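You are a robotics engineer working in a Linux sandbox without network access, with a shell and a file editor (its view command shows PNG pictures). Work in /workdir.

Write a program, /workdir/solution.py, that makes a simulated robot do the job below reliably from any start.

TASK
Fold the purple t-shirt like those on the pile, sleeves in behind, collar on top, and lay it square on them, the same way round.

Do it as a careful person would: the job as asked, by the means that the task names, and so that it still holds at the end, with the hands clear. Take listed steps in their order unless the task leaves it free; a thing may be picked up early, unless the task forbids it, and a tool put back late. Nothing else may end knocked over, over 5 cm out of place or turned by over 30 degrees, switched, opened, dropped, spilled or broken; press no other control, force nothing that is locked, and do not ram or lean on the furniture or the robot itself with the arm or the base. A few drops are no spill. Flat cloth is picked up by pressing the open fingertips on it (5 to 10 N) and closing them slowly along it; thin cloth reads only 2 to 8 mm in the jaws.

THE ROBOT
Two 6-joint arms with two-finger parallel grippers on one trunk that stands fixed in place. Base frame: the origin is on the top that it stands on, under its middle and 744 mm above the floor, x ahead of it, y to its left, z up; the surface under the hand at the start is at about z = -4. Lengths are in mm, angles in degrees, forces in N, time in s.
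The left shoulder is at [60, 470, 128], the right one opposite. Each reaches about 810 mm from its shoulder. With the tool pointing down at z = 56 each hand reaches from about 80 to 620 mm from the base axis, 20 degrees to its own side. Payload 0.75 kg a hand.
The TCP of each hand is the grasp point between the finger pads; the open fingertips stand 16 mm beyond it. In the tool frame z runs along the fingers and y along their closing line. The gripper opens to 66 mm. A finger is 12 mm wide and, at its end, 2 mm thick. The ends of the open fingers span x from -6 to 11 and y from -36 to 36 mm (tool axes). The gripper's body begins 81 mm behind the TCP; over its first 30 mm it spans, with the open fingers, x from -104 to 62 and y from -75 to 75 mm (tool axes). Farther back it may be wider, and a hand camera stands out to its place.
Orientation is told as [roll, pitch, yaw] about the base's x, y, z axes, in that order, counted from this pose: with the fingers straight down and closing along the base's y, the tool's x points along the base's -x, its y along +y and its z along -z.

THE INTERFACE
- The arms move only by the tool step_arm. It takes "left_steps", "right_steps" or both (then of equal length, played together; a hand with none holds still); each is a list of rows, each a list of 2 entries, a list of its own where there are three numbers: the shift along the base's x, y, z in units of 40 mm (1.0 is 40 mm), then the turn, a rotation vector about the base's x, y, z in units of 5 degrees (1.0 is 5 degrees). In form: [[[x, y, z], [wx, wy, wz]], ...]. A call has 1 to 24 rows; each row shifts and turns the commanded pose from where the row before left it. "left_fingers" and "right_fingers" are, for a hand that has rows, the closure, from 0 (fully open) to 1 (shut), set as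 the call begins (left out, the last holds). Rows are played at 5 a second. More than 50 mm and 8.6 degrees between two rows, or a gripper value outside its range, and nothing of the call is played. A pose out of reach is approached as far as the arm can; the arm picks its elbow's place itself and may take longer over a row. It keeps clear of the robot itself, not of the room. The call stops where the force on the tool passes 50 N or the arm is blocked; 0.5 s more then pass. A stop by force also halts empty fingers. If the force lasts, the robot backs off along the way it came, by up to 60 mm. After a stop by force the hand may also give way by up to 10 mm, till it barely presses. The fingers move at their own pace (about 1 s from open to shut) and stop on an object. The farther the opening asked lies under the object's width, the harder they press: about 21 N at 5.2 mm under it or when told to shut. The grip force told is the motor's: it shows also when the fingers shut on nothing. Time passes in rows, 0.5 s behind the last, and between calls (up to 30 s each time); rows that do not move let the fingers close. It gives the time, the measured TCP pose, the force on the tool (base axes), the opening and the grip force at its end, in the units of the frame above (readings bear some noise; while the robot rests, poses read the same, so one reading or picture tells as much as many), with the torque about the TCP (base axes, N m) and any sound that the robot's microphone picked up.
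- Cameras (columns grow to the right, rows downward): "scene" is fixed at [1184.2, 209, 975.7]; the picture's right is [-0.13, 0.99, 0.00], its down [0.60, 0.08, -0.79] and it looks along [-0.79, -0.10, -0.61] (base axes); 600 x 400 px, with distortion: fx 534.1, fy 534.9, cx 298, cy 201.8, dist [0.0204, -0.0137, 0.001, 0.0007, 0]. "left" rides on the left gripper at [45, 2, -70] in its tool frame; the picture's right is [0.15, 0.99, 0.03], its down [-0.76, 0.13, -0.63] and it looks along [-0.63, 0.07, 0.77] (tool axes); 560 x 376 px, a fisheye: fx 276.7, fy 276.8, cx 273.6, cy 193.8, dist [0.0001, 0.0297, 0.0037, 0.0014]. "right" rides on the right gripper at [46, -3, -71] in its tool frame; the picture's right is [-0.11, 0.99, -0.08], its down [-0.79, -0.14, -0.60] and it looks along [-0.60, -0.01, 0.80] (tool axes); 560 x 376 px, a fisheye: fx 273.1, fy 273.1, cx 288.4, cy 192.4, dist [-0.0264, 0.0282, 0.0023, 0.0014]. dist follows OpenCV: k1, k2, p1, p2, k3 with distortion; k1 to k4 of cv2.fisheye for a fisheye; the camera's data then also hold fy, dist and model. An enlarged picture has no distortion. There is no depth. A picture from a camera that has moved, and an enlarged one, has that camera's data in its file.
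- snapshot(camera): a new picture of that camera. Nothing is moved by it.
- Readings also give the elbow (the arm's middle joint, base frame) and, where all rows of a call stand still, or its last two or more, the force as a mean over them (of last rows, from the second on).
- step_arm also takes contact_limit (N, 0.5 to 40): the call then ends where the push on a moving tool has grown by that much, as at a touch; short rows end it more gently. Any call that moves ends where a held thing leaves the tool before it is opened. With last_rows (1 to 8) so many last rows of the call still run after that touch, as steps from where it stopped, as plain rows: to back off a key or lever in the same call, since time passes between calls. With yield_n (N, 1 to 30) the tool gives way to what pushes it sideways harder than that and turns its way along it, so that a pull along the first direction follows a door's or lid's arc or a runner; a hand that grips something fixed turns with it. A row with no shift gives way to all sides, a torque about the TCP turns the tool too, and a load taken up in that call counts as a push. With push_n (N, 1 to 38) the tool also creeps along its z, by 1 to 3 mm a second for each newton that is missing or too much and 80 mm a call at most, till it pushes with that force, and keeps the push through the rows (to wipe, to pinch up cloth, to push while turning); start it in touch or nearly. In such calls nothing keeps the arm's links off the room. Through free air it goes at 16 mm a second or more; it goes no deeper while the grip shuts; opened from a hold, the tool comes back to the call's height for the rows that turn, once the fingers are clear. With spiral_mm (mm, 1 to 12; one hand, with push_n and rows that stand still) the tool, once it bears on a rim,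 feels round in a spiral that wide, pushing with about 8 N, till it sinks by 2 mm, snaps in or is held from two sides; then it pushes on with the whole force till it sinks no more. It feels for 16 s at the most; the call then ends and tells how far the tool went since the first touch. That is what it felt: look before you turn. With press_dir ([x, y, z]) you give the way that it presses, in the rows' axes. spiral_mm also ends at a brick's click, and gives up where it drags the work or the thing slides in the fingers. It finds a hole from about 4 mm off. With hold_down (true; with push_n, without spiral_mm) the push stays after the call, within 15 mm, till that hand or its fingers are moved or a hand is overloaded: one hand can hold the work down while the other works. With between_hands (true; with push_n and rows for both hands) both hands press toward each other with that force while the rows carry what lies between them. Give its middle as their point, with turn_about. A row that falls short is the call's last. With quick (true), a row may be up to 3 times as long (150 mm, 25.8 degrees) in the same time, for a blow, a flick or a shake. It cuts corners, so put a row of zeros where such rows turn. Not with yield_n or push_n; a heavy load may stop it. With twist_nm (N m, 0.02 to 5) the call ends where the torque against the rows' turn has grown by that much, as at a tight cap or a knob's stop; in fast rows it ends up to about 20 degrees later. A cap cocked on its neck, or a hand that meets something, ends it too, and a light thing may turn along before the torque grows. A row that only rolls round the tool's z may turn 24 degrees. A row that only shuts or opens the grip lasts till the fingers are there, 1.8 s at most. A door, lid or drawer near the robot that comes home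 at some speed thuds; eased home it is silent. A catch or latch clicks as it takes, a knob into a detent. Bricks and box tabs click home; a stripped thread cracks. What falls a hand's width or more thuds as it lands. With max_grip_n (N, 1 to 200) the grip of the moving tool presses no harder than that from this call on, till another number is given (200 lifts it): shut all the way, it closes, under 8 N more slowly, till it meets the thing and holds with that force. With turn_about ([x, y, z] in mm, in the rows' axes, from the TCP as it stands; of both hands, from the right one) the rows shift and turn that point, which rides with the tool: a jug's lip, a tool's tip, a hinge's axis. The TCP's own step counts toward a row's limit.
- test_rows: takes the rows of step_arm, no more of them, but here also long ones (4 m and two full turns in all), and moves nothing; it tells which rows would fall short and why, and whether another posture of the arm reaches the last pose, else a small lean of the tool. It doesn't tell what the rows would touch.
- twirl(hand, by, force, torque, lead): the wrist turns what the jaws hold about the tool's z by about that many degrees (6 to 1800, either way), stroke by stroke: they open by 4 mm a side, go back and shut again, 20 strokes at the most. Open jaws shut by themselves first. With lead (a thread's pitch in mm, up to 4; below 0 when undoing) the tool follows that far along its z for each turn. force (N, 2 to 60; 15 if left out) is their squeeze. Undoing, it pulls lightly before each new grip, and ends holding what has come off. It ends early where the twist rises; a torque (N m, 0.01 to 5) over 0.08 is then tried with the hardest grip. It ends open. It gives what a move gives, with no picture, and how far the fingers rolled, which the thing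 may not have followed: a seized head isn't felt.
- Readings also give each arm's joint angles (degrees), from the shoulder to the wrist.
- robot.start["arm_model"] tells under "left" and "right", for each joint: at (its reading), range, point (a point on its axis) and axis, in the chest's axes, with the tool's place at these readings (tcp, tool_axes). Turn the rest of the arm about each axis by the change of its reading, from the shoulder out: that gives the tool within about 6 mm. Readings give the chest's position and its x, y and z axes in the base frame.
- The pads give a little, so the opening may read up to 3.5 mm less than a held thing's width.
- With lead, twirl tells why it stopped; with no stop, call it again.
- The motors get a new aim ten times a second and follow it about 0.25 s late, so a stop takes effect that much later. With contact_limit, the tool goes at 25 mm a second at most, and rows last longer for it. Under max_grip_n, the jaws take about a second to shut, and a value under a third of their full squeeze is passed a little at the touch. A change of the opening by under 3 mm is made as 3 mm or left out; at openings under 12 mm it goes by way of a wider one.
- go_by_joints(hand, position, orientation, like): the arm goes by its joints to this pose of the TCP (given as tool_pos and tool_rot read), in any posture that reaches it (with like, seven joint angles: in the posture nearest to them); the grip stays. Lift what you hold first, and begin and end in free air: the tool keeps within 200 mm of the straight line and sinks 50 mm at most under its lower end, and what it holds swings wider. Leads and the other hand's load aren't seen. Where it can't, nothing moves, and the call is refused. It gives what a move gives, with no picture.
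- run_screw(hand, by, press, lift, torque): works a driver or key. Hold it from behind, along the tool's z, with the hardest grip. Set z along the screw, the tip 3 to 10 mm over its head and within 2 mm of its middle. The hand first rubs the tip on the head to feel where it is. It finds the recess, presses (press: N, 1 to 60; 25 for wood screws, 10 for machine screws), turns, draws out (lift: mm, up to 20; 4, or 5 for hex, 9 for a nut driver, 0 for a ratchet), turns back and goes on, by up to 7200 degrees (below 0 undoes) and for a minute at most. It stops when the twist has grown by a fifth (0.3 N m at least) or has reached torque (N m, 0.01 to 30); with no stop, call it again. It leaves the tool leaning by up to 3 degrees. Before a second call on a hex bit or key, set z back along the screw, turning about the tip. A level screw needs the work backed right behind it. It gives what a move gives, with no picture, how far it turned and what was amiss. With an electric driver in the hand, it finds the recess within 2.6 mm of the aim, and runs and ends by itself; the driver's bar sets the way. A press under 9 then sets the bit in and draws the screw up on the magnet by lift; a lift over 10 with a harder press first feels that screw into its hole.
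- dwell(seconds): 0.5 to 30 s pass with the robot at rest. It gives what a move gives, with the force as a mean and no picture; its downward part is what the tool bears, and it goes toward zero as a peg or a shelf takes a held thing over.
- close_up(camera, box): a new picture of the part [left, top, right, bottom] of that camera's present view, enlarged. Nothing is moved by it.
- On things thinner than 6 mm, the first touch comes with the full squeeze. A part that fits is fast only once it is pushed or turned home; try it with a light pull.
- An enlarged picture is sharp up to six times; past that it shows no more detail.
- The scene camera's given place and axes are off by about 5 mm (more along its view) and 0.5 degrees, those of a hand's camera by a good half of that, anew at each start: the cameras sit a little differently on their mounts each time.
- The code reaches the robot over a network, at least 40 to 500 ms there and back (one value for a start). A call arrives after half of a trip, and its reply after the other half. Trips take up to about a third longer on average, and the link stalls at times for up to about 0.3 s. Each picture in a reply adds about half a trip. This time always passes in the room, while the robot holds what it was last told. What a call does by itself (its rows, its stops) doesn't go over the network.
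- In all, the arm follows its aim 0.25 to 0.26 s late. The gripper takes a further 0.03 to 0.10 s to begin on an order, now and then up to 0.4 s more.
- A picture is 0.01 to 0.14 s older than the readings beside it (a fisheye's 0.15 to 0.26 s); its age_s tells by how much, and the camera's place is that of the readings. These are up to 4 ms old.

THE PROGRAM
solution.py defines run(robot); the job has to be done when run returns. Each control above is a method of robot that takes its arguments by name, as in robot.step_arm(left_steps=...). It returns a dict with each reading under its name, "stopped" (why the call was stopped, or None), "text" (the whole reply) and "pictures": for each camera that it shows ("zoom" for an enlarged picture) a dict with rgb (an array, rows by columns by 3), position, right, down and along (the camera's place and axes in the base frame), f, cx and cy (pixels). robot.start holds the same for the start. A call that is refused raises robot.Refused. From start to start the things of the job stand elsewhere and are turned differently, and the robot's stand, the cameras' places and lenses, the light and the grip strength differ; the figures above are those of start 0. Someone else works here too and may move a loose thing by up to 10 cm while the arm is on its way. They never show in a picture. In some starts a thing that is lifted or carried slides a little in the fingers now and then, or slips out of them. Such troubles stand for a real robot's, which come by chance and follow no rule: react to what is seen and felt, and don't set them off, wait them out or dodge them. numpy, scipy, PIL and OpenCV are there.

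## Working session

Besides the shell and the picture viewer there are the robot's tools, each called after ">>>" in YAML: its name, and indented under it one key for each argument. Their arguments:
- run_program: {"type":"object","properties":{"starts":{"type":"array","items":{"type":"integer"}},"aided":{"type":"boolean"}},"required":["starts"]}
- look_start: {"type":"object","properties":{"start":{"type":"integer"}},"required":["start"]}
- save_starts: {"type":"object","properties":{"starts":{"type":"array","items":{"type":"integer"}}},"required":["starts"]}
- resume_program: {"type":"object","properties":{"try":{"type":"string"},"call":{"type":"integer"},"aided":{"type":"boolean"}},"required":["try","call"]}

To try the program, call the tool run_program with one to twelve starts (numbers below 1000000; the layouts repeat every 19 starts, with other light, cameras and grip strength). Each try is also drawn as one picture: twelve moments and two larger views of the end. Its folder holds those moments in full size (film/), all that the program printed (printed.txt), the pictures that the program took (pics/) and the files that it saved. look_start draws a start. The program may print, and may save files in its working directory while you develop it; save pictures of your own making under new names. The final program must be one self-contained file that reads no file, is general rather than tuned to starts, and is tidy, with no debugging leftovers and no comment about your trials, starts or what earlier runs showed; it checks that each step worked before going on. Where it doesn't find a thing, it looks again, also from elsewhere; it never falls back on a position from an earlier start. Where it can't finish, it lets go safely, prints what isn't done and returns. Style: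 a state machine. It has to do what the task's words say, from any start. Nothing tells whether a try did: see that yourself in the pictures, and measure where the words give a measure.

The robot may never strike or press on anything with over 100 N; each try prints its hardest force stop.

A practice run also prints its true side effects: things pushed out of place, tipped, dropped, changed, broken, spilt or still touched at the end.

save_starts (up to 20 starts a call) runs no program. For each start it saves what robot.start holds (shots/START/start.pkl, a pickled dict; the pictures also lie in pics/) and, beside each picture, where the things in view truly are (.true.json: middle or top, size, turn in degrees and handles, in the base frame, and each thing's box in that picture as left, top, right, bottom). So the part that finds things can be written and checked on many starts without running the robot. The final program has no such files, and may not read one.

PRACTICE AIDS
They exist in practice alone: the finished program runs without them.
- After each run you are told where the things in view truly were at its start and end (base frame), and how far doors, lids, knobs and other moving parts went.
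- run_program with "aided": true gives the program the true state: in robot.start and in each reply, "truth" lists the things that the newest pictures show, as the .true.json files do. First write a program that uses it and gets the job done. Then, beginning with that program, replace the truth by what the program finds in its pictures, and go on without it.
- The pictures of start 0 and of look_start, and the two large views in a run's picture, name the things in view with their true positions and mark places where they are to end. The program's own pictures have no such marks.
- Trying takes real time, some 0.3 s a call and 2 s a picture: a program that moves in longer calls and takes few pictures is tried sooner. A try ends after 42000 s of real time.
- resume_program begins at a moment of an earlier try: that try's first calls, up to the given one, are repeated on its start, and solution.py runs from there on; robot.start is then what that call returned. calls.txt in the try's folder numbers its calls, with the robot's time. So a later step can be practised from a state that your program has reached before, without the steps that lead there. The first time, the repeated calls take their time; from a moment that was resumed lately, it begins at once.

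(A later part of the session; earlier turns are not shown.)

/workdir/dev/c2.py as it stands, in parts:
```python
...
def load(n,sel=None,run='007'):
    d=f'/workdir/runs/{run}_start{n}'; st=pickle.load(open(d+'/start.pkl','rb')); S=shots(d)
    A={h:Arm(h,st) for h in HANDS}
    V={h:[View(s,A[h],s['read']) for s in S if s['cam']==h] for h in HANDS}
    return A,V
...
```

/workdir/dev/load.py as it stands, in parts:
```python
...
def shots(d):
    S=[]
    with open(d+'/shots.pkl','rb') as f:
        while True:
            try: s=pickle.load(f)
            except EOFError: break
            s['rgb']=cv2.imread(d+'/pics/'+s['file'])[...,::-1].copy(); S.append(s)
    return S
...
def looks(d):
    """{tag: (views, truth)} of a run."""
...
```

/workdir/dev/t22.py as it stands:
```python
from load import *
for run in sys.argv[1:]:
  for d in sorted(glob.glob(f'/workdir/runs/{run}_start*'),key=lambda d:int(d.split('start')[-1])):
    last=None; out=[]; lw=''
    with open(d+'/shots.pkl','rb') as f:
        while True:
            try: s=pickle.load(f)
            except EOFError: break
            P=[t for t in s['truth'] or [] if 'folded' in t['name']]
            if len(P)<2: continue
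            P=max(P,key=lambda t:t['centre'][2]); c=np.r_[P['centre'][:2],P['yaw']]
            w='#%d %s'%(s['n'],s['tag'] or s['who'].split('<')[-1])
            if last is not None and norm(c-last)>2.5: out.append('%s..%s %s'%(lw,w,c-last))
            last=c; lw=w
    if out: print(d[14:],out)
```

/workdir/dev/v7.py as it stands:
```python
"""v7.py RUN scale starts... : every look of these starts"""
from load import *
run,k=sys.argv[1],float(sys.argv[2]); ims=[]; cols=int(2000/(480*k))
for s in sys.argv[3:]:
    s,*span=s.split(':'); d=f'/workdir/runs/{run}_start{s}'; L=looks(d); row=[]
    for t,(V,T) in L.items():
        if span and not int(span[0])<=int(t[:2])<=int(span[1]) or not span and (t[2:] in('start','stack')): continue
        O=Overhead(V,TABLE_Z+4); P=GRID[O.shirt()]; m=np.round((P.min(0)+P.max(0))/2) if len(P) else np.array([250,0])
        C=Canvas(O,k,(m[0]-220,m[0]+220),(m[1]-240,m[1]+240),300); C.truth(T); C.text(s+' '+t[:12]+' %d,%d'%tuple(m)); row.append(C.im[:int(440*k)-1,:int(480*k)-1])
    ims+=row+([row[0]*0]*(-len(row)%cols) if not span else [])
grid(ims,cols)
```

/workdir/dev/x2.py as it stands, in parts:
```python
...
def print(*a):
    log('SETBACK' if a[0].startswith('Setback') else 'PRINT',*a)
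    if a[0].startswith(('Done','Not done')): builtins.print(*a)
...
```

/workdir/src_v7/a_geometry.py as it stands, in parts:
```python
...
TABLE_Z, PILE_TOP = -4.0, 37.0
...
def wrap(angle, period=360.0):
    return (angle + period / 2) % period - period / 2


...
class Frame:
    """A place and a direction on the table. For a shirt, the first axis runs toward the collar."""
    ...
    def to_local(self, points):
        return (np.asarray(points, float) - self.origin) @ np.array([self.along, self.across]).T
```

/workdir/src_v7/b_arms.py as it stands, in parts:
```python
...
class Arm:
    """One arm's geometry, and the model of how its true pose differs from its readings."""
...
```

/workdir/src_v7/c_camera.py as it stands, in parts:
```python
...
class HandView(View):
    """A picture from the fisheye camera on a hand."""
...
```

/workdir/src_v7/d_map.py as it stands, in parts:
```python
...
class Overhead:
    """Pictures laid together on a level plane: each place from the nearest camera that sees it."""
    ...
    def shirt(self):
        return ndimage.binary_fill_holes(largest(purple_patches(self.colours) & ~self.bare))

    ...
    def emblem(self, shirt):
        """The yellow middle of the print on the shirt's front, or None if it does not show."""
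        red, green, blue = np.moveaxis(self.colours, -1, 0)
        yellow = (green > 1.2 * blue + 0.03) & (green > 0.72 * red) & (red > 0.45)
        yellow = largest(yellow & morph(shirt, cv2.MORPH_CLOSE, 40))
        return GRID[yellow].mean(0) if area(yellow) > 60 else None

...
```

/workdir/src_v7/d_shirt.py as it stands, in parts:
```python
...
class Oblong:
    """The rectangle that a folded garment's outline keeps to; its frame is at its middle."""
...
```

View /workdir/m.png

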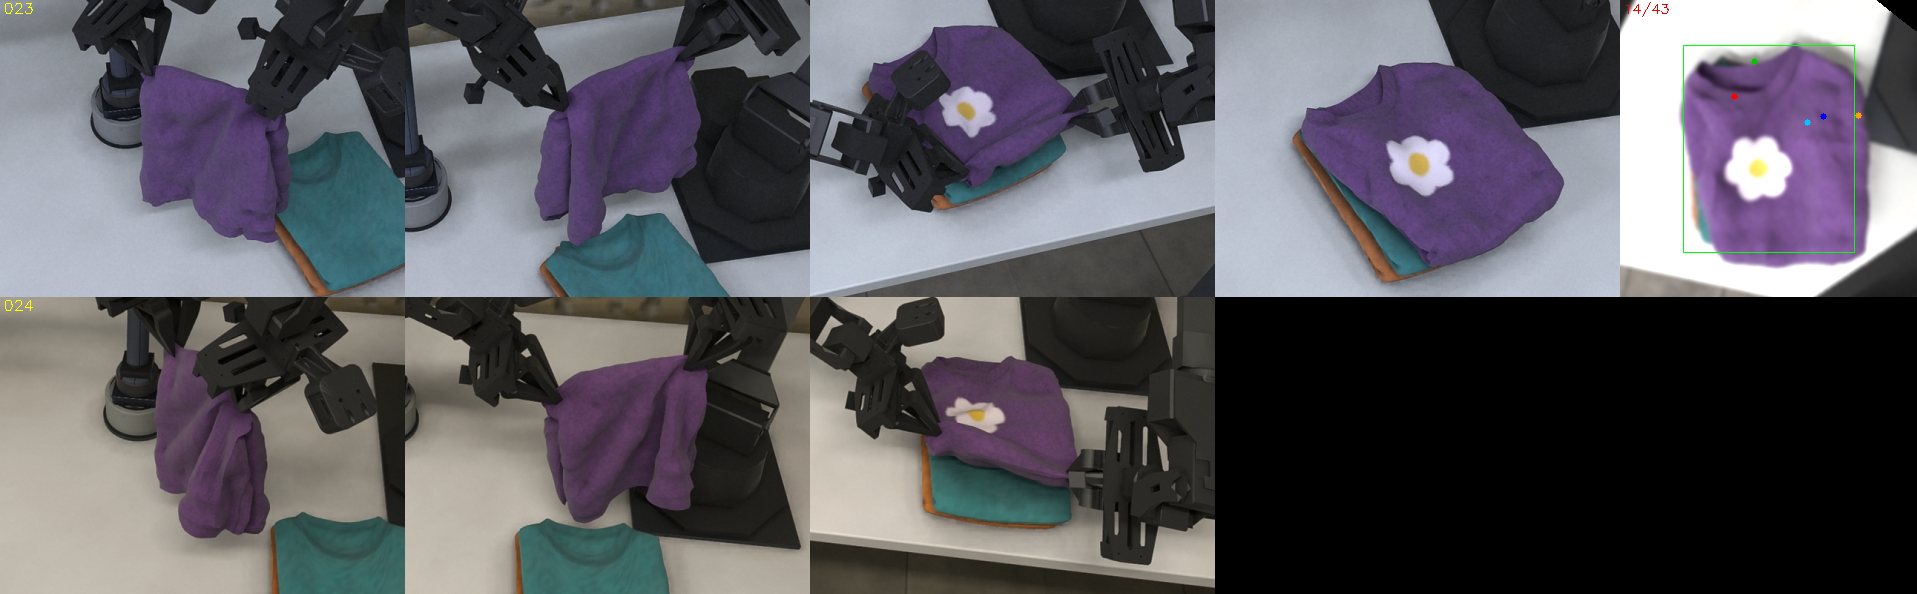

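```bash
cd /workdir && sed -n '/#18 /,$p' runs/024_start204/log.txt | sed "s/array//g; s/ \+/ /g; s/\[ /[/g; s/ ,/,/g" | grep -v " at {" | cut -c1-330; python dev/mont.py 3 660 440 $(ls runs/024_start204/film/*.png | tail -3); ls runs/024_start204/film/ | tail -5; cat src/c_camera.py
```

```text
#18 _m<_film<pinch<stack w29 t219.4 L [272, 31, 49] F[0.8, -2.0, 2.8] g37.8/0 R [137, 54, 18] F[-1.5, 1.8, 12.0] g37.5/0 
 landed {'left': (([271., 29.7, 1., -11.6, -13., -3.5]), ([-4.1, 2.2, 27.5])), 'right': (([142.7, 56., 1., -11.6, 14.5, -9.1]), ([-3.3, -1.8, 3.2]))}
#19 _m<_film<press w39 t220.2 L [273, 31, 46] F[1.1, -0.9, 1.9] g37.8/0 R [137, 54, 18] F[-1.1, 4.6, 10.6] g37.8/0 
#20 _m<_film<press w48 t221.0 L [272, 31, 42] F[1.7, -1.1, 3.4] g37.8/0 R [137, 54, 18] F[-1.1, 4.3, 10.4] g37.8/0 
#21 _m<_film<press w58 t221.8 L [272, 31, 38] F[0.8, -0.5, 2.8] g37.8/0 R [137, 54, 18] F[-1.1, 4.1, 11.1] g37.8/0 
#22 _m<_film<press w68 t222.5 L [272, 31, 35] F[1.7, -1.3, 1.5] g37.8/0 R [137, 54, 18] F[-0.9, 3.8, 9.3] g37.8/0 
#23 _m<_film<press w78 t223.3 L [272, 31, 31] F[1.3, -1.1, 2.7] g37.8/0 R [137, 54, 18] F[-1.4, 3.2, 10.2] g37.8/0 
#24 _m<_film<press w88 t224.1 L [272, 31, 27] F[1.0, -1.5, 2.0] g37.8/0 R [137, 54, 18] F[-1.1, 4.2, 10.7] g37.8/0 
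#25 _m<_film<press w98 t224.9 L [272, 31, 23] F[0.8, -1.0, 3.9] g37.8/1 R [137, 54, 18] F[-0.3, 4.5, 9.0] g37.8/0 
#26 _m<_film<pinch w133 t227.5 L [270, 22, 25] F[-3.6, 4.6, 6.4] g8.7/18 R [137, 48, 18] F[-0.6, 10.5, 8.3] g6.6/18 
#27 _m<_film<stack<step w199 t232.7 L [263, 158, 302] F[3.8, -5.2, 2.7] g6.0/22 R [158, 66, 273] F[-0.5, -1.9, -0.6] g6.0/16 
 landed {'left': (([261.6, 154.3, 254.8, 41.2, -11.3, -9.9]), ([1.4, 0.5, 27.9])), 'right': (([158.4, 64.2, 254.8, 41.2, 8., 13.9]), ([1.7, 4.1, 7. ]))}
#29 _m<_film<stack<step w233 t235.4 L [166, 368, 306] F[3.0, -2.7, 2.9] g6.0/17 R [180, 222, 240] F[5.5, 29.8, 15.6] g6.0/16 
 landed {'left': (([174.1, 365.2, 254.8, 93.9, 1., -15. ]), ([-2., 2.2, 33.3])), 'right': (([183.4, 228.5, 254.8, 93.9, 0., 56. ]), ([1.7, 4.2, -17.5]))}
#31 _m<_film<stack<step w285 t239.7 L [381, 380, 110] F[-7.1, -4.5, 1.8] g6.0/16 R [342, 211, 120] F[14.0, 35.0, 12.8] g5.7/15 
 landed {'left': (([371.4, 378.7, 62., 93.9, -33.9, -17.4]), ([-0.3, -1.2, 29.9])), 'right': (([380.8, 242., 62., 93.9, 16.6, 61.8]), ([-30., -21.1, 56. ]))}
#33 _m<_film<let_go w300 t241.0 L [382, 386, 113] F[-3.4, -0.1, -1.9] g36.0/0 R [342, 211, 120] F[13.3, 32.3, 14.7] g35.7/0 
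#34 _m<_film<let_go w303 t242.8 L [405, 423, 240] F[-0.1, -0.1, -2.3] g36.0/0 R [369, 207, 135] F[10.8, 29.1, 14.4] g35.7/0 
STATE check_stack
#35 _m<_film<go_outward<rise w305 t245.5 L [317, 304, 318] F[0.3, 0.2, 2.7] g66.0/0 R [356, -25, 76] F[10.0, 14.5, 0.4] g65.7/0 EXTRA ['stops so far: 1', 'stopped in row 11 (right hand): the arm was blocked; the commanded pose is now the measured one']
SETBACK Setback in check_stack: stopped in row 11 (right hand): the arm was blocked; the commanded pose is now the measured one
STATE recover
PRINT Not done: the purple t-shirt is not folded and not on the pile (no tries are left for the step recover).
 TROUBLE [11] {'left': ([315.1, 307.4, 301.9, -53.2, -12.6, -8.2]), 'right': ([355.7, -26.6, 71.3, 114.5, -17.5, -5.5])}
#36 _m<_film<let_go w306 t246.9 L [317, 307, 322] F[-0.3, -0.6, -2.9] g36.0/0 R [356, 2, 77] F[-1.7, -2.8, -3.6] g35.7/0 EXTRA ['stops so far: 1']
#37 _m<_film<let_go w307 t248.5 L [327, 341, 373] F[4.9, -2.1, 3.1] g30.3/0 R [373, -16, 162] F[16.1, 22.6, 8.1] g30.6/0 EXTRA ['stops so far: 1']
#38 _m<_film<go_outward<retire w308 t250.0 L [300, 324, 316] F[3.6, -2.7, 4.3] g66.0/0 R [437, -177, 341] F[20.2, 18.3, 21.4] g65.7/0 EXTRA ['stops so far: 1']
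07_235s.png
08_248s.png
09_248s.png
10_250s.png
11_250s.png
# ----------------------------------------------------------------- cameras

def sample(image, pixels):
    """The image's values at these pixels; NaN outside it."""
    shape = pixels.shape[:-1]
    pixels = pixels.astype(np.float32).reshape(shape[0], -1, 2)
    values = cv2.remap(image, pixels, None, cv2.INTER_LINEAR, borderValue=(np.nan,) * 4)
    return values.reshape(shape + image.shape[2:])


class View:
    """A fixed camera's picture, with its colours as fractions of the table's white."""

    def __init__(self, picture):
        self.picture = picture
        self.position = np.array(picture["position"], float)
        self.axes = np.array([picture[key] for key in ("right", "down", "along")], float).T
        image = cv2.GaussianBlur(np.asarray(picture["rgb"], np.float32), (0, 0), 0.7)
        table = at_height(np.stack(np.mgrid[-100:380:12, -650:650:12], -1), 0.0)
        seen = sample(image, self.project(table)).reshape(-1, 3)
        seen = seen[np.isfinite(seen[:, 0])]
        grey = seen.min(1)
        self.colours = image / np.median(seen[grey >= 0.8 * np.percentile(grey, 92)], 0)

    def camera(self, nudge=0.0):
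        return self.position, self.axes

    def radius(self, angle):
        """How far from the picture's middle, in focal lengths, a ray at this angle lands."""
        k1, k2, _, _, k3 = self.picture["dist"]
        return np.tan(angle) * np.polyval([k3, k2, k1, 1.0], np.tan(angle) ** 2)

    def project(self, points, nudge=0.0):
        position, axes = self.camera(nudge)
        local = (points - position) @ axes
        off_axis = np.maximum(norm(local[..., :2]), 1e-9)
        scale = self.radius(np.arctan2(off_axis, local[..., 2])) / off_axis
        lens = self.picture
        return local[..., :2] * scale[..., None] * [lens["f"], lens["fy"]] + [lens["cx"], lens["cy"]]


class HandView(View):
    """A picture from the fisheye camera on a hand."""

    def __init__(self, picture, arm, reading):
        self.arm = arm
        self.basis = np.vstack(arm.error_basis(*arm.read_tool(reading), np.array(picture["position"])))
        super().__init__(picture)

    def camera(self, nudge=0.0):
        change = self.basis @ self.arm.errors + nudge
        return self.position + change[3:], rotation(change[:3]) @ self.axes

    def radius(self, angle):
        return angle * np.polyval([*self.picture["dist"][::-1], 1.0], angle ** 2)


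def own_edges():
    """Points and outward normals along the rims of the robot's foot plates and of its pole."""
    edges = [np.r_[POLE_FOOT_RADIUS * way, way] for way in heading(np.arange(0, 360, 8))]
    (back, inner, _), (front, outer, _) = PLATE
    for side in SIDE.values():
        edges += [(x, side * y, 0, side * way) for x in np.arange(back + 10, front - 5, 10)
                  for y, way in ((inner, -1), (outer, 1))]
        edges += [(front, side * y, 1, 0) for y in np.arange(inner + 10, outer - 5, 8)]
    edges = np.array(edges, float)
    return at_height(edges[:, :2], 0.0), at_height(edges[:, 2:], 0.0)


def match_edges(view, brightness, reach):
    """Rim points that show within `reach` pixels, their normals in the picture and their offsets."""
    points, normals = own_edges()
    pixels = view.project(points)
    across = left_of(unit(view.project(points + np.cross(normals, UP)) - pixels))
    across *= np.sign(((view.project(points + normals) - pixels) * across).sum(1))[:, None]
    offsets = np.arange(-reach - 2, reach + 2.1, 0.5)
    profile = sample(brightness, pixels[:, None] + offsets[:, None] * across[:, None])
    rise = (profile[:, 8:] - profile[:, :-8] + profile[:, 6:-2] - profile[:, 2:-6]) / 2
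    rise = np.nan_to_num(np.where(profile[:, 8:] > 0.5, rise, 0))
    offsets = offsets[4:-4]
    best = (rise * (1 - 0.3 * (offsets / reach) ** 2)).argmax(1)
    facing = (unit((view.camera()[0] - points)[:, :2]) * normals[:, :2]).sum(1) > 0.1
    found = ((rise.max(1) > 0.2) & (abs(offsets[best]) < reach)
             & (facing | (norm(points) > 2 * POLE_FOOT_RADIUS)))
    return points[found], across[found], offsets[best][found]


def calibrate(arm, views):
    """Fit the arm's errors so that the robot's own plates and pole show where they are."""
    images = [view.colours.min(2) for view in views]
    fingers = ndimage.binary_dilation(np.max(images, 0) < 0.55, iterations=3)
    images = [np.where(fingers, np.float32("nan"), image) for image in images]
    for reach in (26, 22, 18, 14, 10, 8, 6, 4, 3, 3):
        slopes, misses = [], []
        for view, image in zip(views, images):
            points, across, offsets = match_edges(view, image, reach)
            pixels = view.project(points)
            moves = [((view.project(points, nudge) - pixels) * across).sum(1) for nudge in 0.1 * np.eye(6)]
            slopes.append(np.transpose(moves) / 0.1 @ view.basis)
            misses.append(offsets)
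        slopes, misses = np.vstack(slopes), np.concatenate(misses)
        step = np.zeros_like(arm.errors)
        for _ in range(4):
            weights = 0.25 / (1 + (4 * (misses - slopes @ step) / reach) ** 2) * (3 / reach) ** 2
            step = np.linalg.solve((slopes.T * weights) @ slopes + np.diag(Arm.ERROR_SPREAD ** -2),
                                   slopes.T @ (weights * misses) - arm.errors / Arm.ERROR_SPREAD ** 2)
        arm.errors = arm.errors + step
    return int((abs(misses - slopes @ step) < 1).sum())
```

View /workdir/m.png

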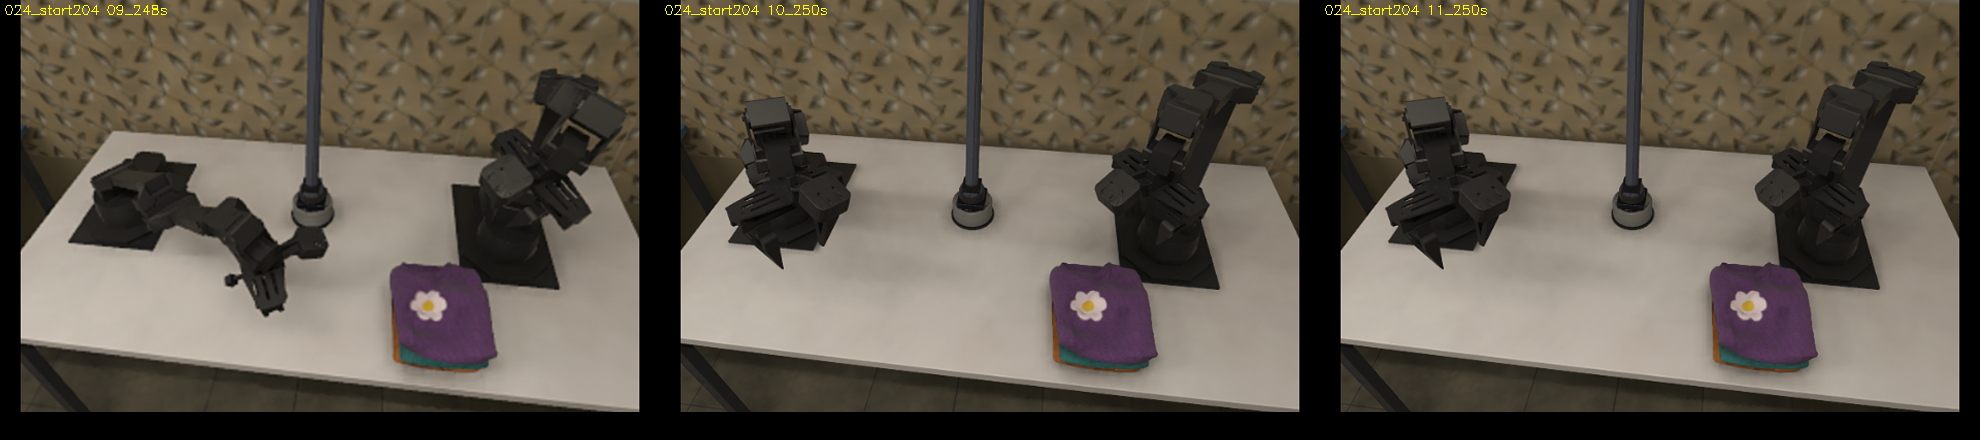

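```bash
cd /workdir/dev && python - <<'EOF'
from load import *
for r in ('021_start204','024_start204'):
    for s in shots('/workdir/runs/'+r):
        if s['zoom']: print(r[:3],s['n'],s['read']['time'],s['read']['right_joint angles'],s['read']['right_elbow'],s['read']['right_wrist_force'],s['read']['right_wrist_torque'])
st=pickle.load(open('/workdir/runs/020_start204/start.pkl','rb')); print(st['arm_model']['right']['range'])
EOF
cd ..; python - <<'EOF'
import cv2,glob,numpy as np
F=sorted(glob.glob('/workdir/runs/024_start204/film/*.png')); print(F[-6:]); 
ims=[cv2.resize(cv2.imread(f)[90:350,20:420],None,fx=1.6,fy=1.6,interpolation=cv2.INTER_CUBIC) for f in (F[7],F[8],F[11])]
cv2.imwrite('/workdir/m.png',(255*(np.hstack(ims)/255.)**0.6).astype(np.uint8))
EOF
```

```text
021 28 228.9 [88.6, 37.4, 0.0, 61.2, -16.5, 93.1, 100.9] [65.9, -240.1, 330.1] [1.7, -0.3, -2.6] [0.15, -0.03, 0.0]
021 30 231.1 [85.3, 6.7, 0.0, 75.4, -7.6, 95.9, 96.3] [68.1, -375.9, 419.3] [0.7, -0.4, -2.7] [0.12, -0.1, 0.04]
021 32 233.0 [88.3, 19.5, 0.0, 57.7, -16.8, 97.6, 71.5] [65.0, -313.9, 390.9] [1.5, -8.1, -4.4] [-0.02, -0.02, -0.06]
021 34 234.7 [86.2, 30.8, 0.0, 41.3, -19.2, 92.2, 42.9] [72.9, -265.9, 355.0] [-0.7, -6.2, -2.1] [-0.13, 0.07, -0.13]
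021 36 236.9 [81.2, 46.4, 0.0, 17.8, -4.4, 87.1, 14.1] [99.9, -215.1, 292.2] [-0.7, 6.3, 1.2] [-0.15, -0.01, -0.08]
021 38 238.6 [78.1, 46.6, 0.0, 27.5, 8.5, 53.3, -16.6] [113.0, -217.0, 291.0] [-2.1, -8.1, -2.5] [-0.18, 0.04, -0.04]
021 40 239.7 [77.7, 44.8, 0.0, 38.7, 10.9, 45.0, -20.0] [113.8, -221.9, 299.0] [2.4, 14.5, 2.3] [-0.19, 0.01, -0.03]
021 42 241.2 [72.9, 49.1, 0.0, 38.3, 17.8, 41.6, -28.5] [137.9, -216.1, 280.0] [-3.9, -8.5, -1.9] [-0.14, 0.01, -0.03]
021 44 242.9 [66.7, 53.9, 0.0, 43.7, 42.2, 29.3, -54.7] [169.9, -215.0, 257.2] [-1.0, 1.3, 2.7] [-0.18, 0.06, 0.1]
021 46 244.3 [62.1, 62.6, 0.0, 39.9, 73.3, 27.4, -85.6] [197.0, -210.2, 213.1] [-4.3, -3.7, 2.4] [-0.04, 0.0, -0.09]
021 48 245.6 [65.4, 66.7, 0.0, 29.2, 20.1, 23.5, -42.9] [183.7, -198.0, 192.2] [-5.9, -9.1, 1.2] [0.09, -0.01, -0.06]
021 54 253.8 [46.6, -6.6, 0.0, 79.9, -3.7, 107.1, -78.1] [76.9, -452.0, 432.9] [1.3, 1.0, -0.6] [0.16, -0.07, 0.01]
024 28 232.7 [83.1, 43.9, 0.0, 13.3, -10.3, 110.6, 38.9] [89.9, -221.1, 303.1] [-0.5, -1.9, -0.6] [0.14, -0.07, -0.09]
024 30 235.4 [78.2, 57.9, 0.0, 5.4, 7.3, 68.5, -13.6] [118.1, -189.9, 237.3] [5.5, 29.8, 15.6] [-0.19, -0.01, -0.01]
024 32 239.7 [65.4, 68.4, 0.0, 7.7, 9.5, 57.3, -29.5] [185.0, -196.9, 182.9] [14.0, 35.0, 12.8] [-0.13, 0.04, -0.01]
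[[-175.0, 175.0], [-104.0, 70.0], [0.0, 0.0], [2.0, 178.0], [-175.0, 175.0], [-105.0, 126.0], [-175.0, 175.0]]
['/workdir/runs/024_start204/film/06_235s.png', '/workdir/runs/024_start204/film/07_235s.png', '/workdir/runs/024_start204/film/08_248s.png', '/workdir/runs/024_start204/film/09_248s.png', '/workdir/runs/024_start204/film/10_250s.png', '/workdir/runs/024_start204/film/11_250s.png']
```

View /workdir/m.png

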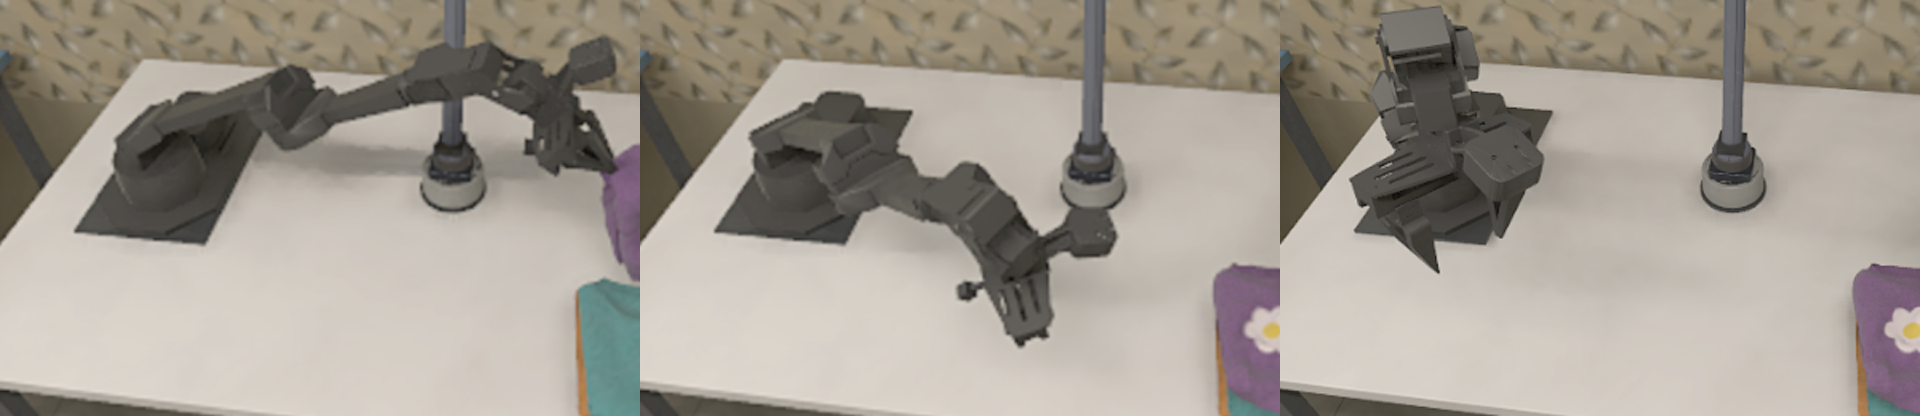

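```bash
cd /workdir/dev && cat > t26.py <<'EOF'
"""lateral (+ = toward first fold) / lengthwise places of the true points in each stage's oblong"""
from load import *
run=sys.argv[1]
for d in sorted(glob.glob(f'/workdir/runs/{run}_start*'),key=lambda d:int(d.split('start')[-1])):
    L=looks(d); st=pickle.load(open(d+'/start.pkl','rb')); E=pickle.load(open(d+'/errors.pkl','rb'))
    S=[s for s in shots(d) if s['cam']!='scene' and not s['tag'] and 'check_stack' in s['who']]
    if not S: continue
    s=S[0]; P=max((t for t in s['truth'] if 'folded' in t['name']),key=lambda t:t['centre'][2]); side=np.sign(P['centre'][1])
    idx=[4,0,1,3,2] if side>0 else [4,1,0,2,3]
    out=d.split('start')[-1]
    for t,z in (('fold_second_side',8),('halve',14)):
        c=[x for x in L if x[2:]==t]
        if not c: continue
        V,T=L[c[0]]; o=Oblong(Overhead(V,TABLE_Z+z).shirt(),-90*side)
        p=o.frame.to_local(np.array(T['own_corners']+[T['neck']])[idx,:2])*[1,-side]
        out+=' | w%3.0f n%3.0f h%3.0f %4.0f s%4.0f %4.0f'%(o.size[1],*p[:,1])
    A=Arm(s['cam'],st); A.errors=E[s['cam']]; O=Overhead([HandView(s,A,s['read'])],PILE_TOP+13); m=O.shirt(); o=Oblong(m,P['yaw']+90)
    T=[t for t in s['truth'] if 'purple' in t['name']][0]
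    p=o.frame.to_local(np.array(T['own_corners']+[T['neck']])[idx,:2])*[1,side]; F=Frame(P['centre'],P['yaw']+90)
    out+=' | w%3.0f n%3.0f h%3.0f %4.0f s%4.0f %4.0f print%3.0f'%(o.size[1],*p[:,1],side*o.frame.to_local(O.emblem(m))[1])
    out+=' l%3.0f at %3.0f %3.0f turn%3.0f'%(o.size[0],*(F.to_local(o.frame.origin)*[1,side]),side*wrap(o.frame.angle-F.angle))
    print(out)
EOF
python t26.py 020; python t26.py 019 2>&1 | tail -12; grep -h '"""' ../src_v[1-5]/f_job.py | sort | uniq | grep -i -E "fold|tuck|sleeve" | cut -c1-160
```

```text
190 | w174 n -4 h 45  -23 s -53    4 | w176 n -1 h 51  -71 s -51   12 | w179 n 13 h 62  -69 s -38    9 print  5 l229 at  -7  -5 turn  4
191 | w180 n  0 h 38  -44 s -73  -11 | w186 n  6 h 36  -48 s -70  -10 | w190 n  4 h 68  -29 s -61    6 print 15 l224 at  11  -0 turn  3
192 | w182 n  4 h 23  -58 s -56    9 | w187 n  9 h 35  -75 s -56   10 | w202 n 21 h 58 -103 s -40   -3 print 32 l216 at -13  -3 turn  4
195 | w179 n -7 h 18  -41 s -63   -1 | w182 n  1 h 25  -51 s -57    2 | w189 n -5 h 28  -37 s -49   13 print -0 l219 at -26   7 turn -1
197 | w189 n-13 h 39  -55 s -42   -7 | w195 n -8 h 46  -53 s -38   -6 | w204 n  0 h 56  -81 s -23    6 print  7 l221 at -16 -12 turn  2
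198 | w183 n 12 h 31  -56 s -55  -17 | w187 n 12 h 40  -61 s -55  -12 | w195 n 21 h 56  -53 s -36  -11 print 17 l218 at   4   3 turn -2
200 | w180 n -5 h 33  -51 s -50   -9 | w184 n -3 h 33  -53 s -51   -6 | w189 n  0 h 42  -97 s -48   -8 print 15 l225 at -12   3 turn  2
201 | w176 n -6 h 14  -50 s -55  -19 | w175 n -5 h 11  -64 s -54  -12 | w188 n -9 h 50  -85 s -42   14 print 13 l211 at -21 -17 turn  9
204 | w166 n -2 h 30  -50 s -76  -28 | w169 n  0 h 15  -64 s -75  -27 | w169 n 17 h 34  -78 s -60  -14 print 30 l215 at -15 -11 turn  5
206 | w182 n -0 h 42  -31 s -52   -7 | w186 n -1 h 46  -43 s -52   -3 | w184 n  6 h 60  -54 s -39    3 print 13 l225 at -18 -16 turn -0
207 | w164 n  3 h 19  -41 s -57  -13 | w173 n  9 h 24  -59 s -56  -18 | w179 n 13 h 29  -76 s -46  -37 print 23 l204 at -21 -11 turn 12
0 | w174 n  6 h-40   22 s   0  -64 | w180 n 13 h-30   21 s -52  -54 | w179 n  1 h106  108 s -45  -13 print-37 l237 at -10  50 turn-29
3 | w178 n-24 h-55   29 s -10  -27 | w193 n-36 h-51   38 s -36  -20 | w161 n 25 h 10  -79 s  11  -37 print -7 l188 at  -7  28 turn -2
4 | w182 n  7 h-18   34 s  -4  -51 | w192 n  5 h -4   42 s-107  -41 | w 83 n-64 h-64 -135 s  47  -41 printnan l191 at -16  54 turn -7
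6 | w174 n-14 h-37   12 s  -0  -46 | w175 n-16 h-36    9 s -93   21 | w126 n 31 h 55   47 s 109  -48 print 33 l178 at -51 -17 turn -3
7 | w177 n-25 h-33   33 s   7  -22 | w189 n-27 h-40   28 s -22  -21 | w118 n 67 h 88    6 s  62   64 printnan l201 at  -6 -40 turn  3
8 | w178 n-10 h-32   28 s  -4  -53 | w192 n-16 h-18   40 s -14  -40 | w 69 n-47 h-106 -142 s  33  -57 printnan l120 at  12  54 turn 11
9 | w176 n -2 h  1  -26 s -53  -23 | w182 n  1 h  6  -27 s -52  -18 | w 87 n-46 h-21  -89 s -79  -61 printnan l106 at  43  45 turn  5
12 | w174 n -4 h 23  -34 s -55   -3 | w179 n -5 h 14  -51 s -58  -12 | w166 n -3 h 56  -68 s -58    3 printnan l119 at  51  -6 turn  1
13 | w178 n-22 h-45   31 s  -2  -39 | w198 n 18 h 93   90 s -87  -17 | w144 n  2 h 54  -69 s  61  -87 printnan l192 at  40  24 turn-14
15 | w173 n-22 h-29   39 s  48  -40 | w193 n 47 h 99   82 s -40  -32 | w122 n-10 h-31 -140 s  60  -36 print-28 l172 at  38  48 turn-13
18 | w182 n-12 h 29  -50 s -32   25 | w189 n-16 h 28  -60 s -36   15 | w161 n-20 h  9 -100 s -47    2 print -9 l225 at  -7  12 turn  0
20 | w174 n-47 h-71   34 s  -4  -17 | w186 n-50 h-64   40 s -31   27 | w200 n 31 h 84  -41 s  42  -31 print -6 l154 at -57  13 turn -0
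        """Places inside the left and the right edge of the folded shirt."""
    """Stops for two pinches at the sides of a folded shirt.
```

```bash
cd /workdir/dev && python v7.py 020 0.46 192:7:15 195:8:16 198:9:17 201:8:16 206:8:16 207:7:15 200:7:12 197:8:12; sed -i 's/if len(P)<2: continue/P=[t for t in P if t["centre"][2]>15]\n            if not P: continue/' t22.py; python t22.py 020
```

```text
020_start191 ['#177 step..#192 step [-25.  15.   3.]']
020_start198 ['#192 step..#206 step [22.  9.  4.]']
```

View /workdir/m.png

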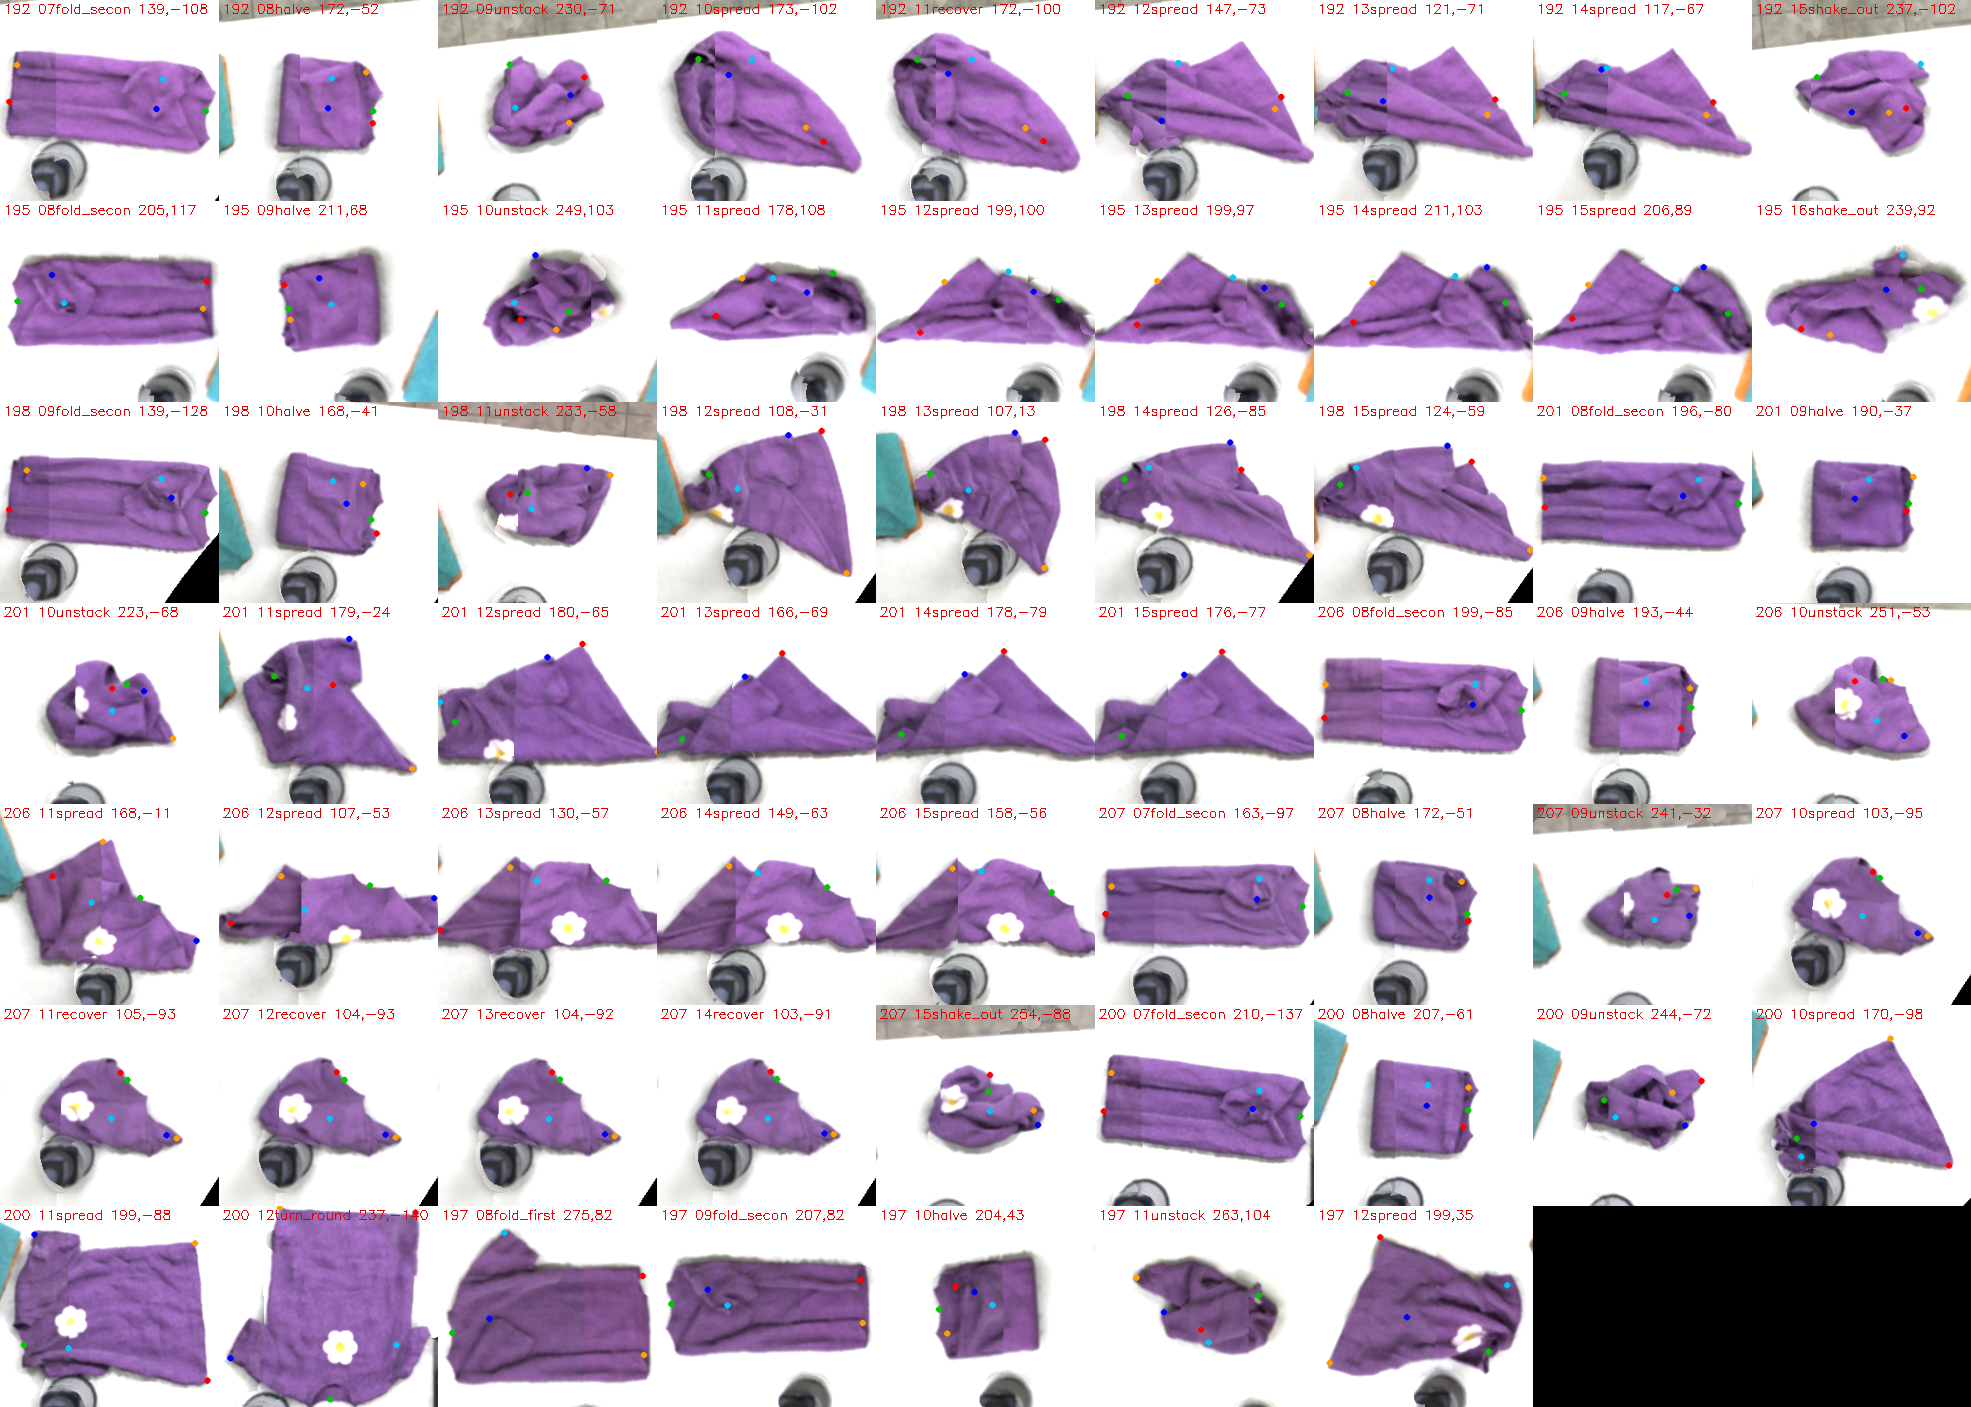

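```bash
cd /workdir; F='s/array//g; s/ \+/ /g; s/\[ /[/g; s/ ,/,/g'; grep -B11 -A6 -m1 "SETBACK" runs/020_start192/log.txt | sed "$F" | cut -c1-260; echo; grep -B8 -A0 -m1 "SETBACK" runs/020_start207/log.txt | sed "$F" | cut -c1-260; echo; grep -B4 -A3 -m1 "SETBACK" runs/020_start190/log.txt | sed "$F" | cut -c1-420
```

```text
 __init__ (483, 150.0)
LOOK spread 75200.0 {'own_corners': [[86.0, -223.0, -2.0], [117.0, -185.0, 9.0], [231.0, -17.0, 26.0], [264.0, -67.0, -3.0]], 'neck': [266.0, 49.0, 2.0], 'top_z': 47.0, 'lies_open': 0.49}
STATE spread
 site (([75., -80.]), -15.0)
#208 _m<go_outward<stand_by<pinch w3252 t360.0 L [284, 238, 313] F[0.1, -0.8, 2.6] g42.2/0 R [286, -240, 312] F[0.9, 0.9, 1.7] g42.5/0 
#209 _m<pinch<lay_out<spread w3253 t362.1 L [230, 85, 118] F[-2.4, 4.2, -1.4] g42.2/0 R [49, -282, 126] F[-1.2, 0.2, 2.2] g42.5/0 
#210 _m<pinch<lay_out<spread w3263 t364.1 L [228, 86, 13] F[0.8, -1.7, 4.9] g42.2/0 R [46, -292, 14] F[-0.8, -0.1, 2.5] g42.5/0 
 landed {'left': (([228., 82., 1., -112.6, 0., 0. ]), ([-0.9, 2.2, 0.2])), 'right': (([42., -286., 1., 60., 0., 0.]), ([-1.4, -4.6, 1.9]))}
#211 _m<press<pinch w3273 t365.1 L [229, 85, 12] F[1.0, -0.7, 8.4] g41.9/0 R [46, -292, 11] F[-0.5, 0.6, 7.1] g42.5/0 
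#212 _m<pinch<lay_out w3317 t368.0 L [229, 83, 12] F[0.4, 0.0, 11.1] g4.3/14 R [47, -292, 11] F[-0.7, -1.0, 10.4] g0.0/5 
#213 _m<set_fingers<pinch w3330 t369.0 L [229, 83, 12] F[0.4, -1.5, 11.0] g4.3/15 R [47, -292, 11] F[0.3, 0.0, 10.3] g0.0/5 
SETBACK Setback in spread: the right hand holds no cloth
STATE recover
#214 _m<let_go<recover w3358 t371.0 L [229, 83, 12] F[-1.5, 1.7, 3.9] g29.8/0 R [56, -297, 12] F[0.2, -1.2, 0.5] g18.3/0 EXTRA ['stops so far: 1, the hardest at 61 N', 'stopped in row 1 (right hand): the force on the tool passed its limit at 61 N (the readings
SETBACK Setback in recover: stopped in row 1 (right hand): the force on the tool passed its limit at 61 N (the readings are from after the stop); the commanded pose is now the measured one
STATE recover
#215 _m<let_go<recover w3371 t372.1 L [229, 83, 12] F[-0.3, 0.8, 6.7] g30.1/0 R [60, -299, 12] F[2.9, -8.4, 29.6] g28.2/0 EXTRA ['stops so far: 1, the hardest at 61 N']
#216 _m<let_go<recover w3383 t373.9 L [231, 106, 150] F[-0.8, 0.5, -1.9] g30.1/0 R [55, -316, 145] F[0.4, -0.2, -4.3] g30.1/0 EXTRA ['stops so far: 1, the hardest at 61 N']

STATE spread
 site (([75., -90.]), -15.0)
#210 _m<go_outward<stand_by<pinch w3066 t304.8 L [278, 242, 312] F[0.4, -0.3, 2.1] g42.9/0 R [284, -244, 315] F[0.6, 0.7, 1.8] g42.6/0 
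#211 _m<pinch<lay_out<spread w3067 t306.6 L [90, 47, 120] F[0.1, 4.4, -0.3] g42.9/0 R [48, -228, 124] F[-0.6, -2.1, 1.2] g42.6/0 
#212 _m<pinch<lay_out<spread w3077 t308.4 L [89, 48, 18] F[-0.2, 0.3, 7.1] g42.9/0 R [43, -234, 17] F[0.8, 1.3, 3.2] g42.6/0 
 landed {'left': (([98., 38., 1., -100.8, -3., -15.7]), ([-3.5, 2.6, 2.5])), 'right': (([38., -228., 1., 68.1, 0., 0. ]), ([0.5, -5.3, 1.5]))}
#213 _m<press<pinch w3087 t309.1 L [89, 47, 18] F[-0.2, 2.2, 9.5] g42.9/0 R [43, -234, 14] F[-0.6, -1.5, 8.1] g42.6/0 
#214 _m<pinch<lay_out w3143 t313.1 L [92, 47, 18] F[2.8, 2.5, 13.2] g7.2/18 R [43, -234, 14] F[-1.3, -3.9, 18.4] g27.3/12 
SETBACK Setback in spread: the right hand holds no cloth

#146 _m<press<pinch w1593 t195.7 L [345, 103, 16] F[1.3, 0.1, 6.9] g42.6/0 R [310, -258, 14] F[-0.7, -0.3, 10.0] g43.5/0 
#147 _m<press<pinch w1605 t196.5 L [345, 103, 16] F[0.5, 0.2, 11.0] g42.6/0 R [310, -258, 14] F[-0.9, -0.7, 8.9] g43.5/0 
#148 _m<pinch<lay_out w1649 t199.5 L [346, 102, 16] F[2.1, -1.5, 10.5] g3.6/16 R [310, -257, 14] F[-1.2, -0.5, 10.5] g3.6/16 
#149 _m<lift_pair<lay_out w1684 t203.0 L [313, 147, 409] F[-1.9, 1.1, -3.7] g3.6/16 R [321, -217, 397] F[-4.9, -3.9, -7.6] g3.3/16 EXTRA ['left hand out of reach, approached as far as the arm can: row 14 (row 14: joint 5 at its end (1 is at the shoulder); short by 14.0 mm and 2.0 degrees)']
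SETBACK Setback in fold_first_side: a pose was out of reach
STATE recover
#150 _m<let_go<recover w1691 t203.9 R [323, -216, 398] F[-4.7, -4.7, -8.3] g30.3/0 
#151 _m<let_go<recover w1702 t205.4 R [315, -250, 452] F[3.8, 3.0, 8.5] g30.3/0 
```

```bash
cd /workdir/dev && python v7.py 020 0.52 190:2:13 196:2:15 191:3:6 197:3:6 198:2:7; grep -E "__init__ \([0-9]" ../runs/020_start196/log.txt | tr -d '\n' | sed 's/   __init__//g'
```

```text
 (935, 165.0) (1092, 90.0) (1194, 90.0) (1214, 90.0) (1319, 90.0) (1129, 90.0) (1076, 90.0) (1156, 90.0) (998, 90.0) (986, 90.0) (1145, 90.0) (937, 90.0) (1049, 90.0) (1073, 90.0) (847, 90.0) (990, 90.0) (1163, 90.0)
```

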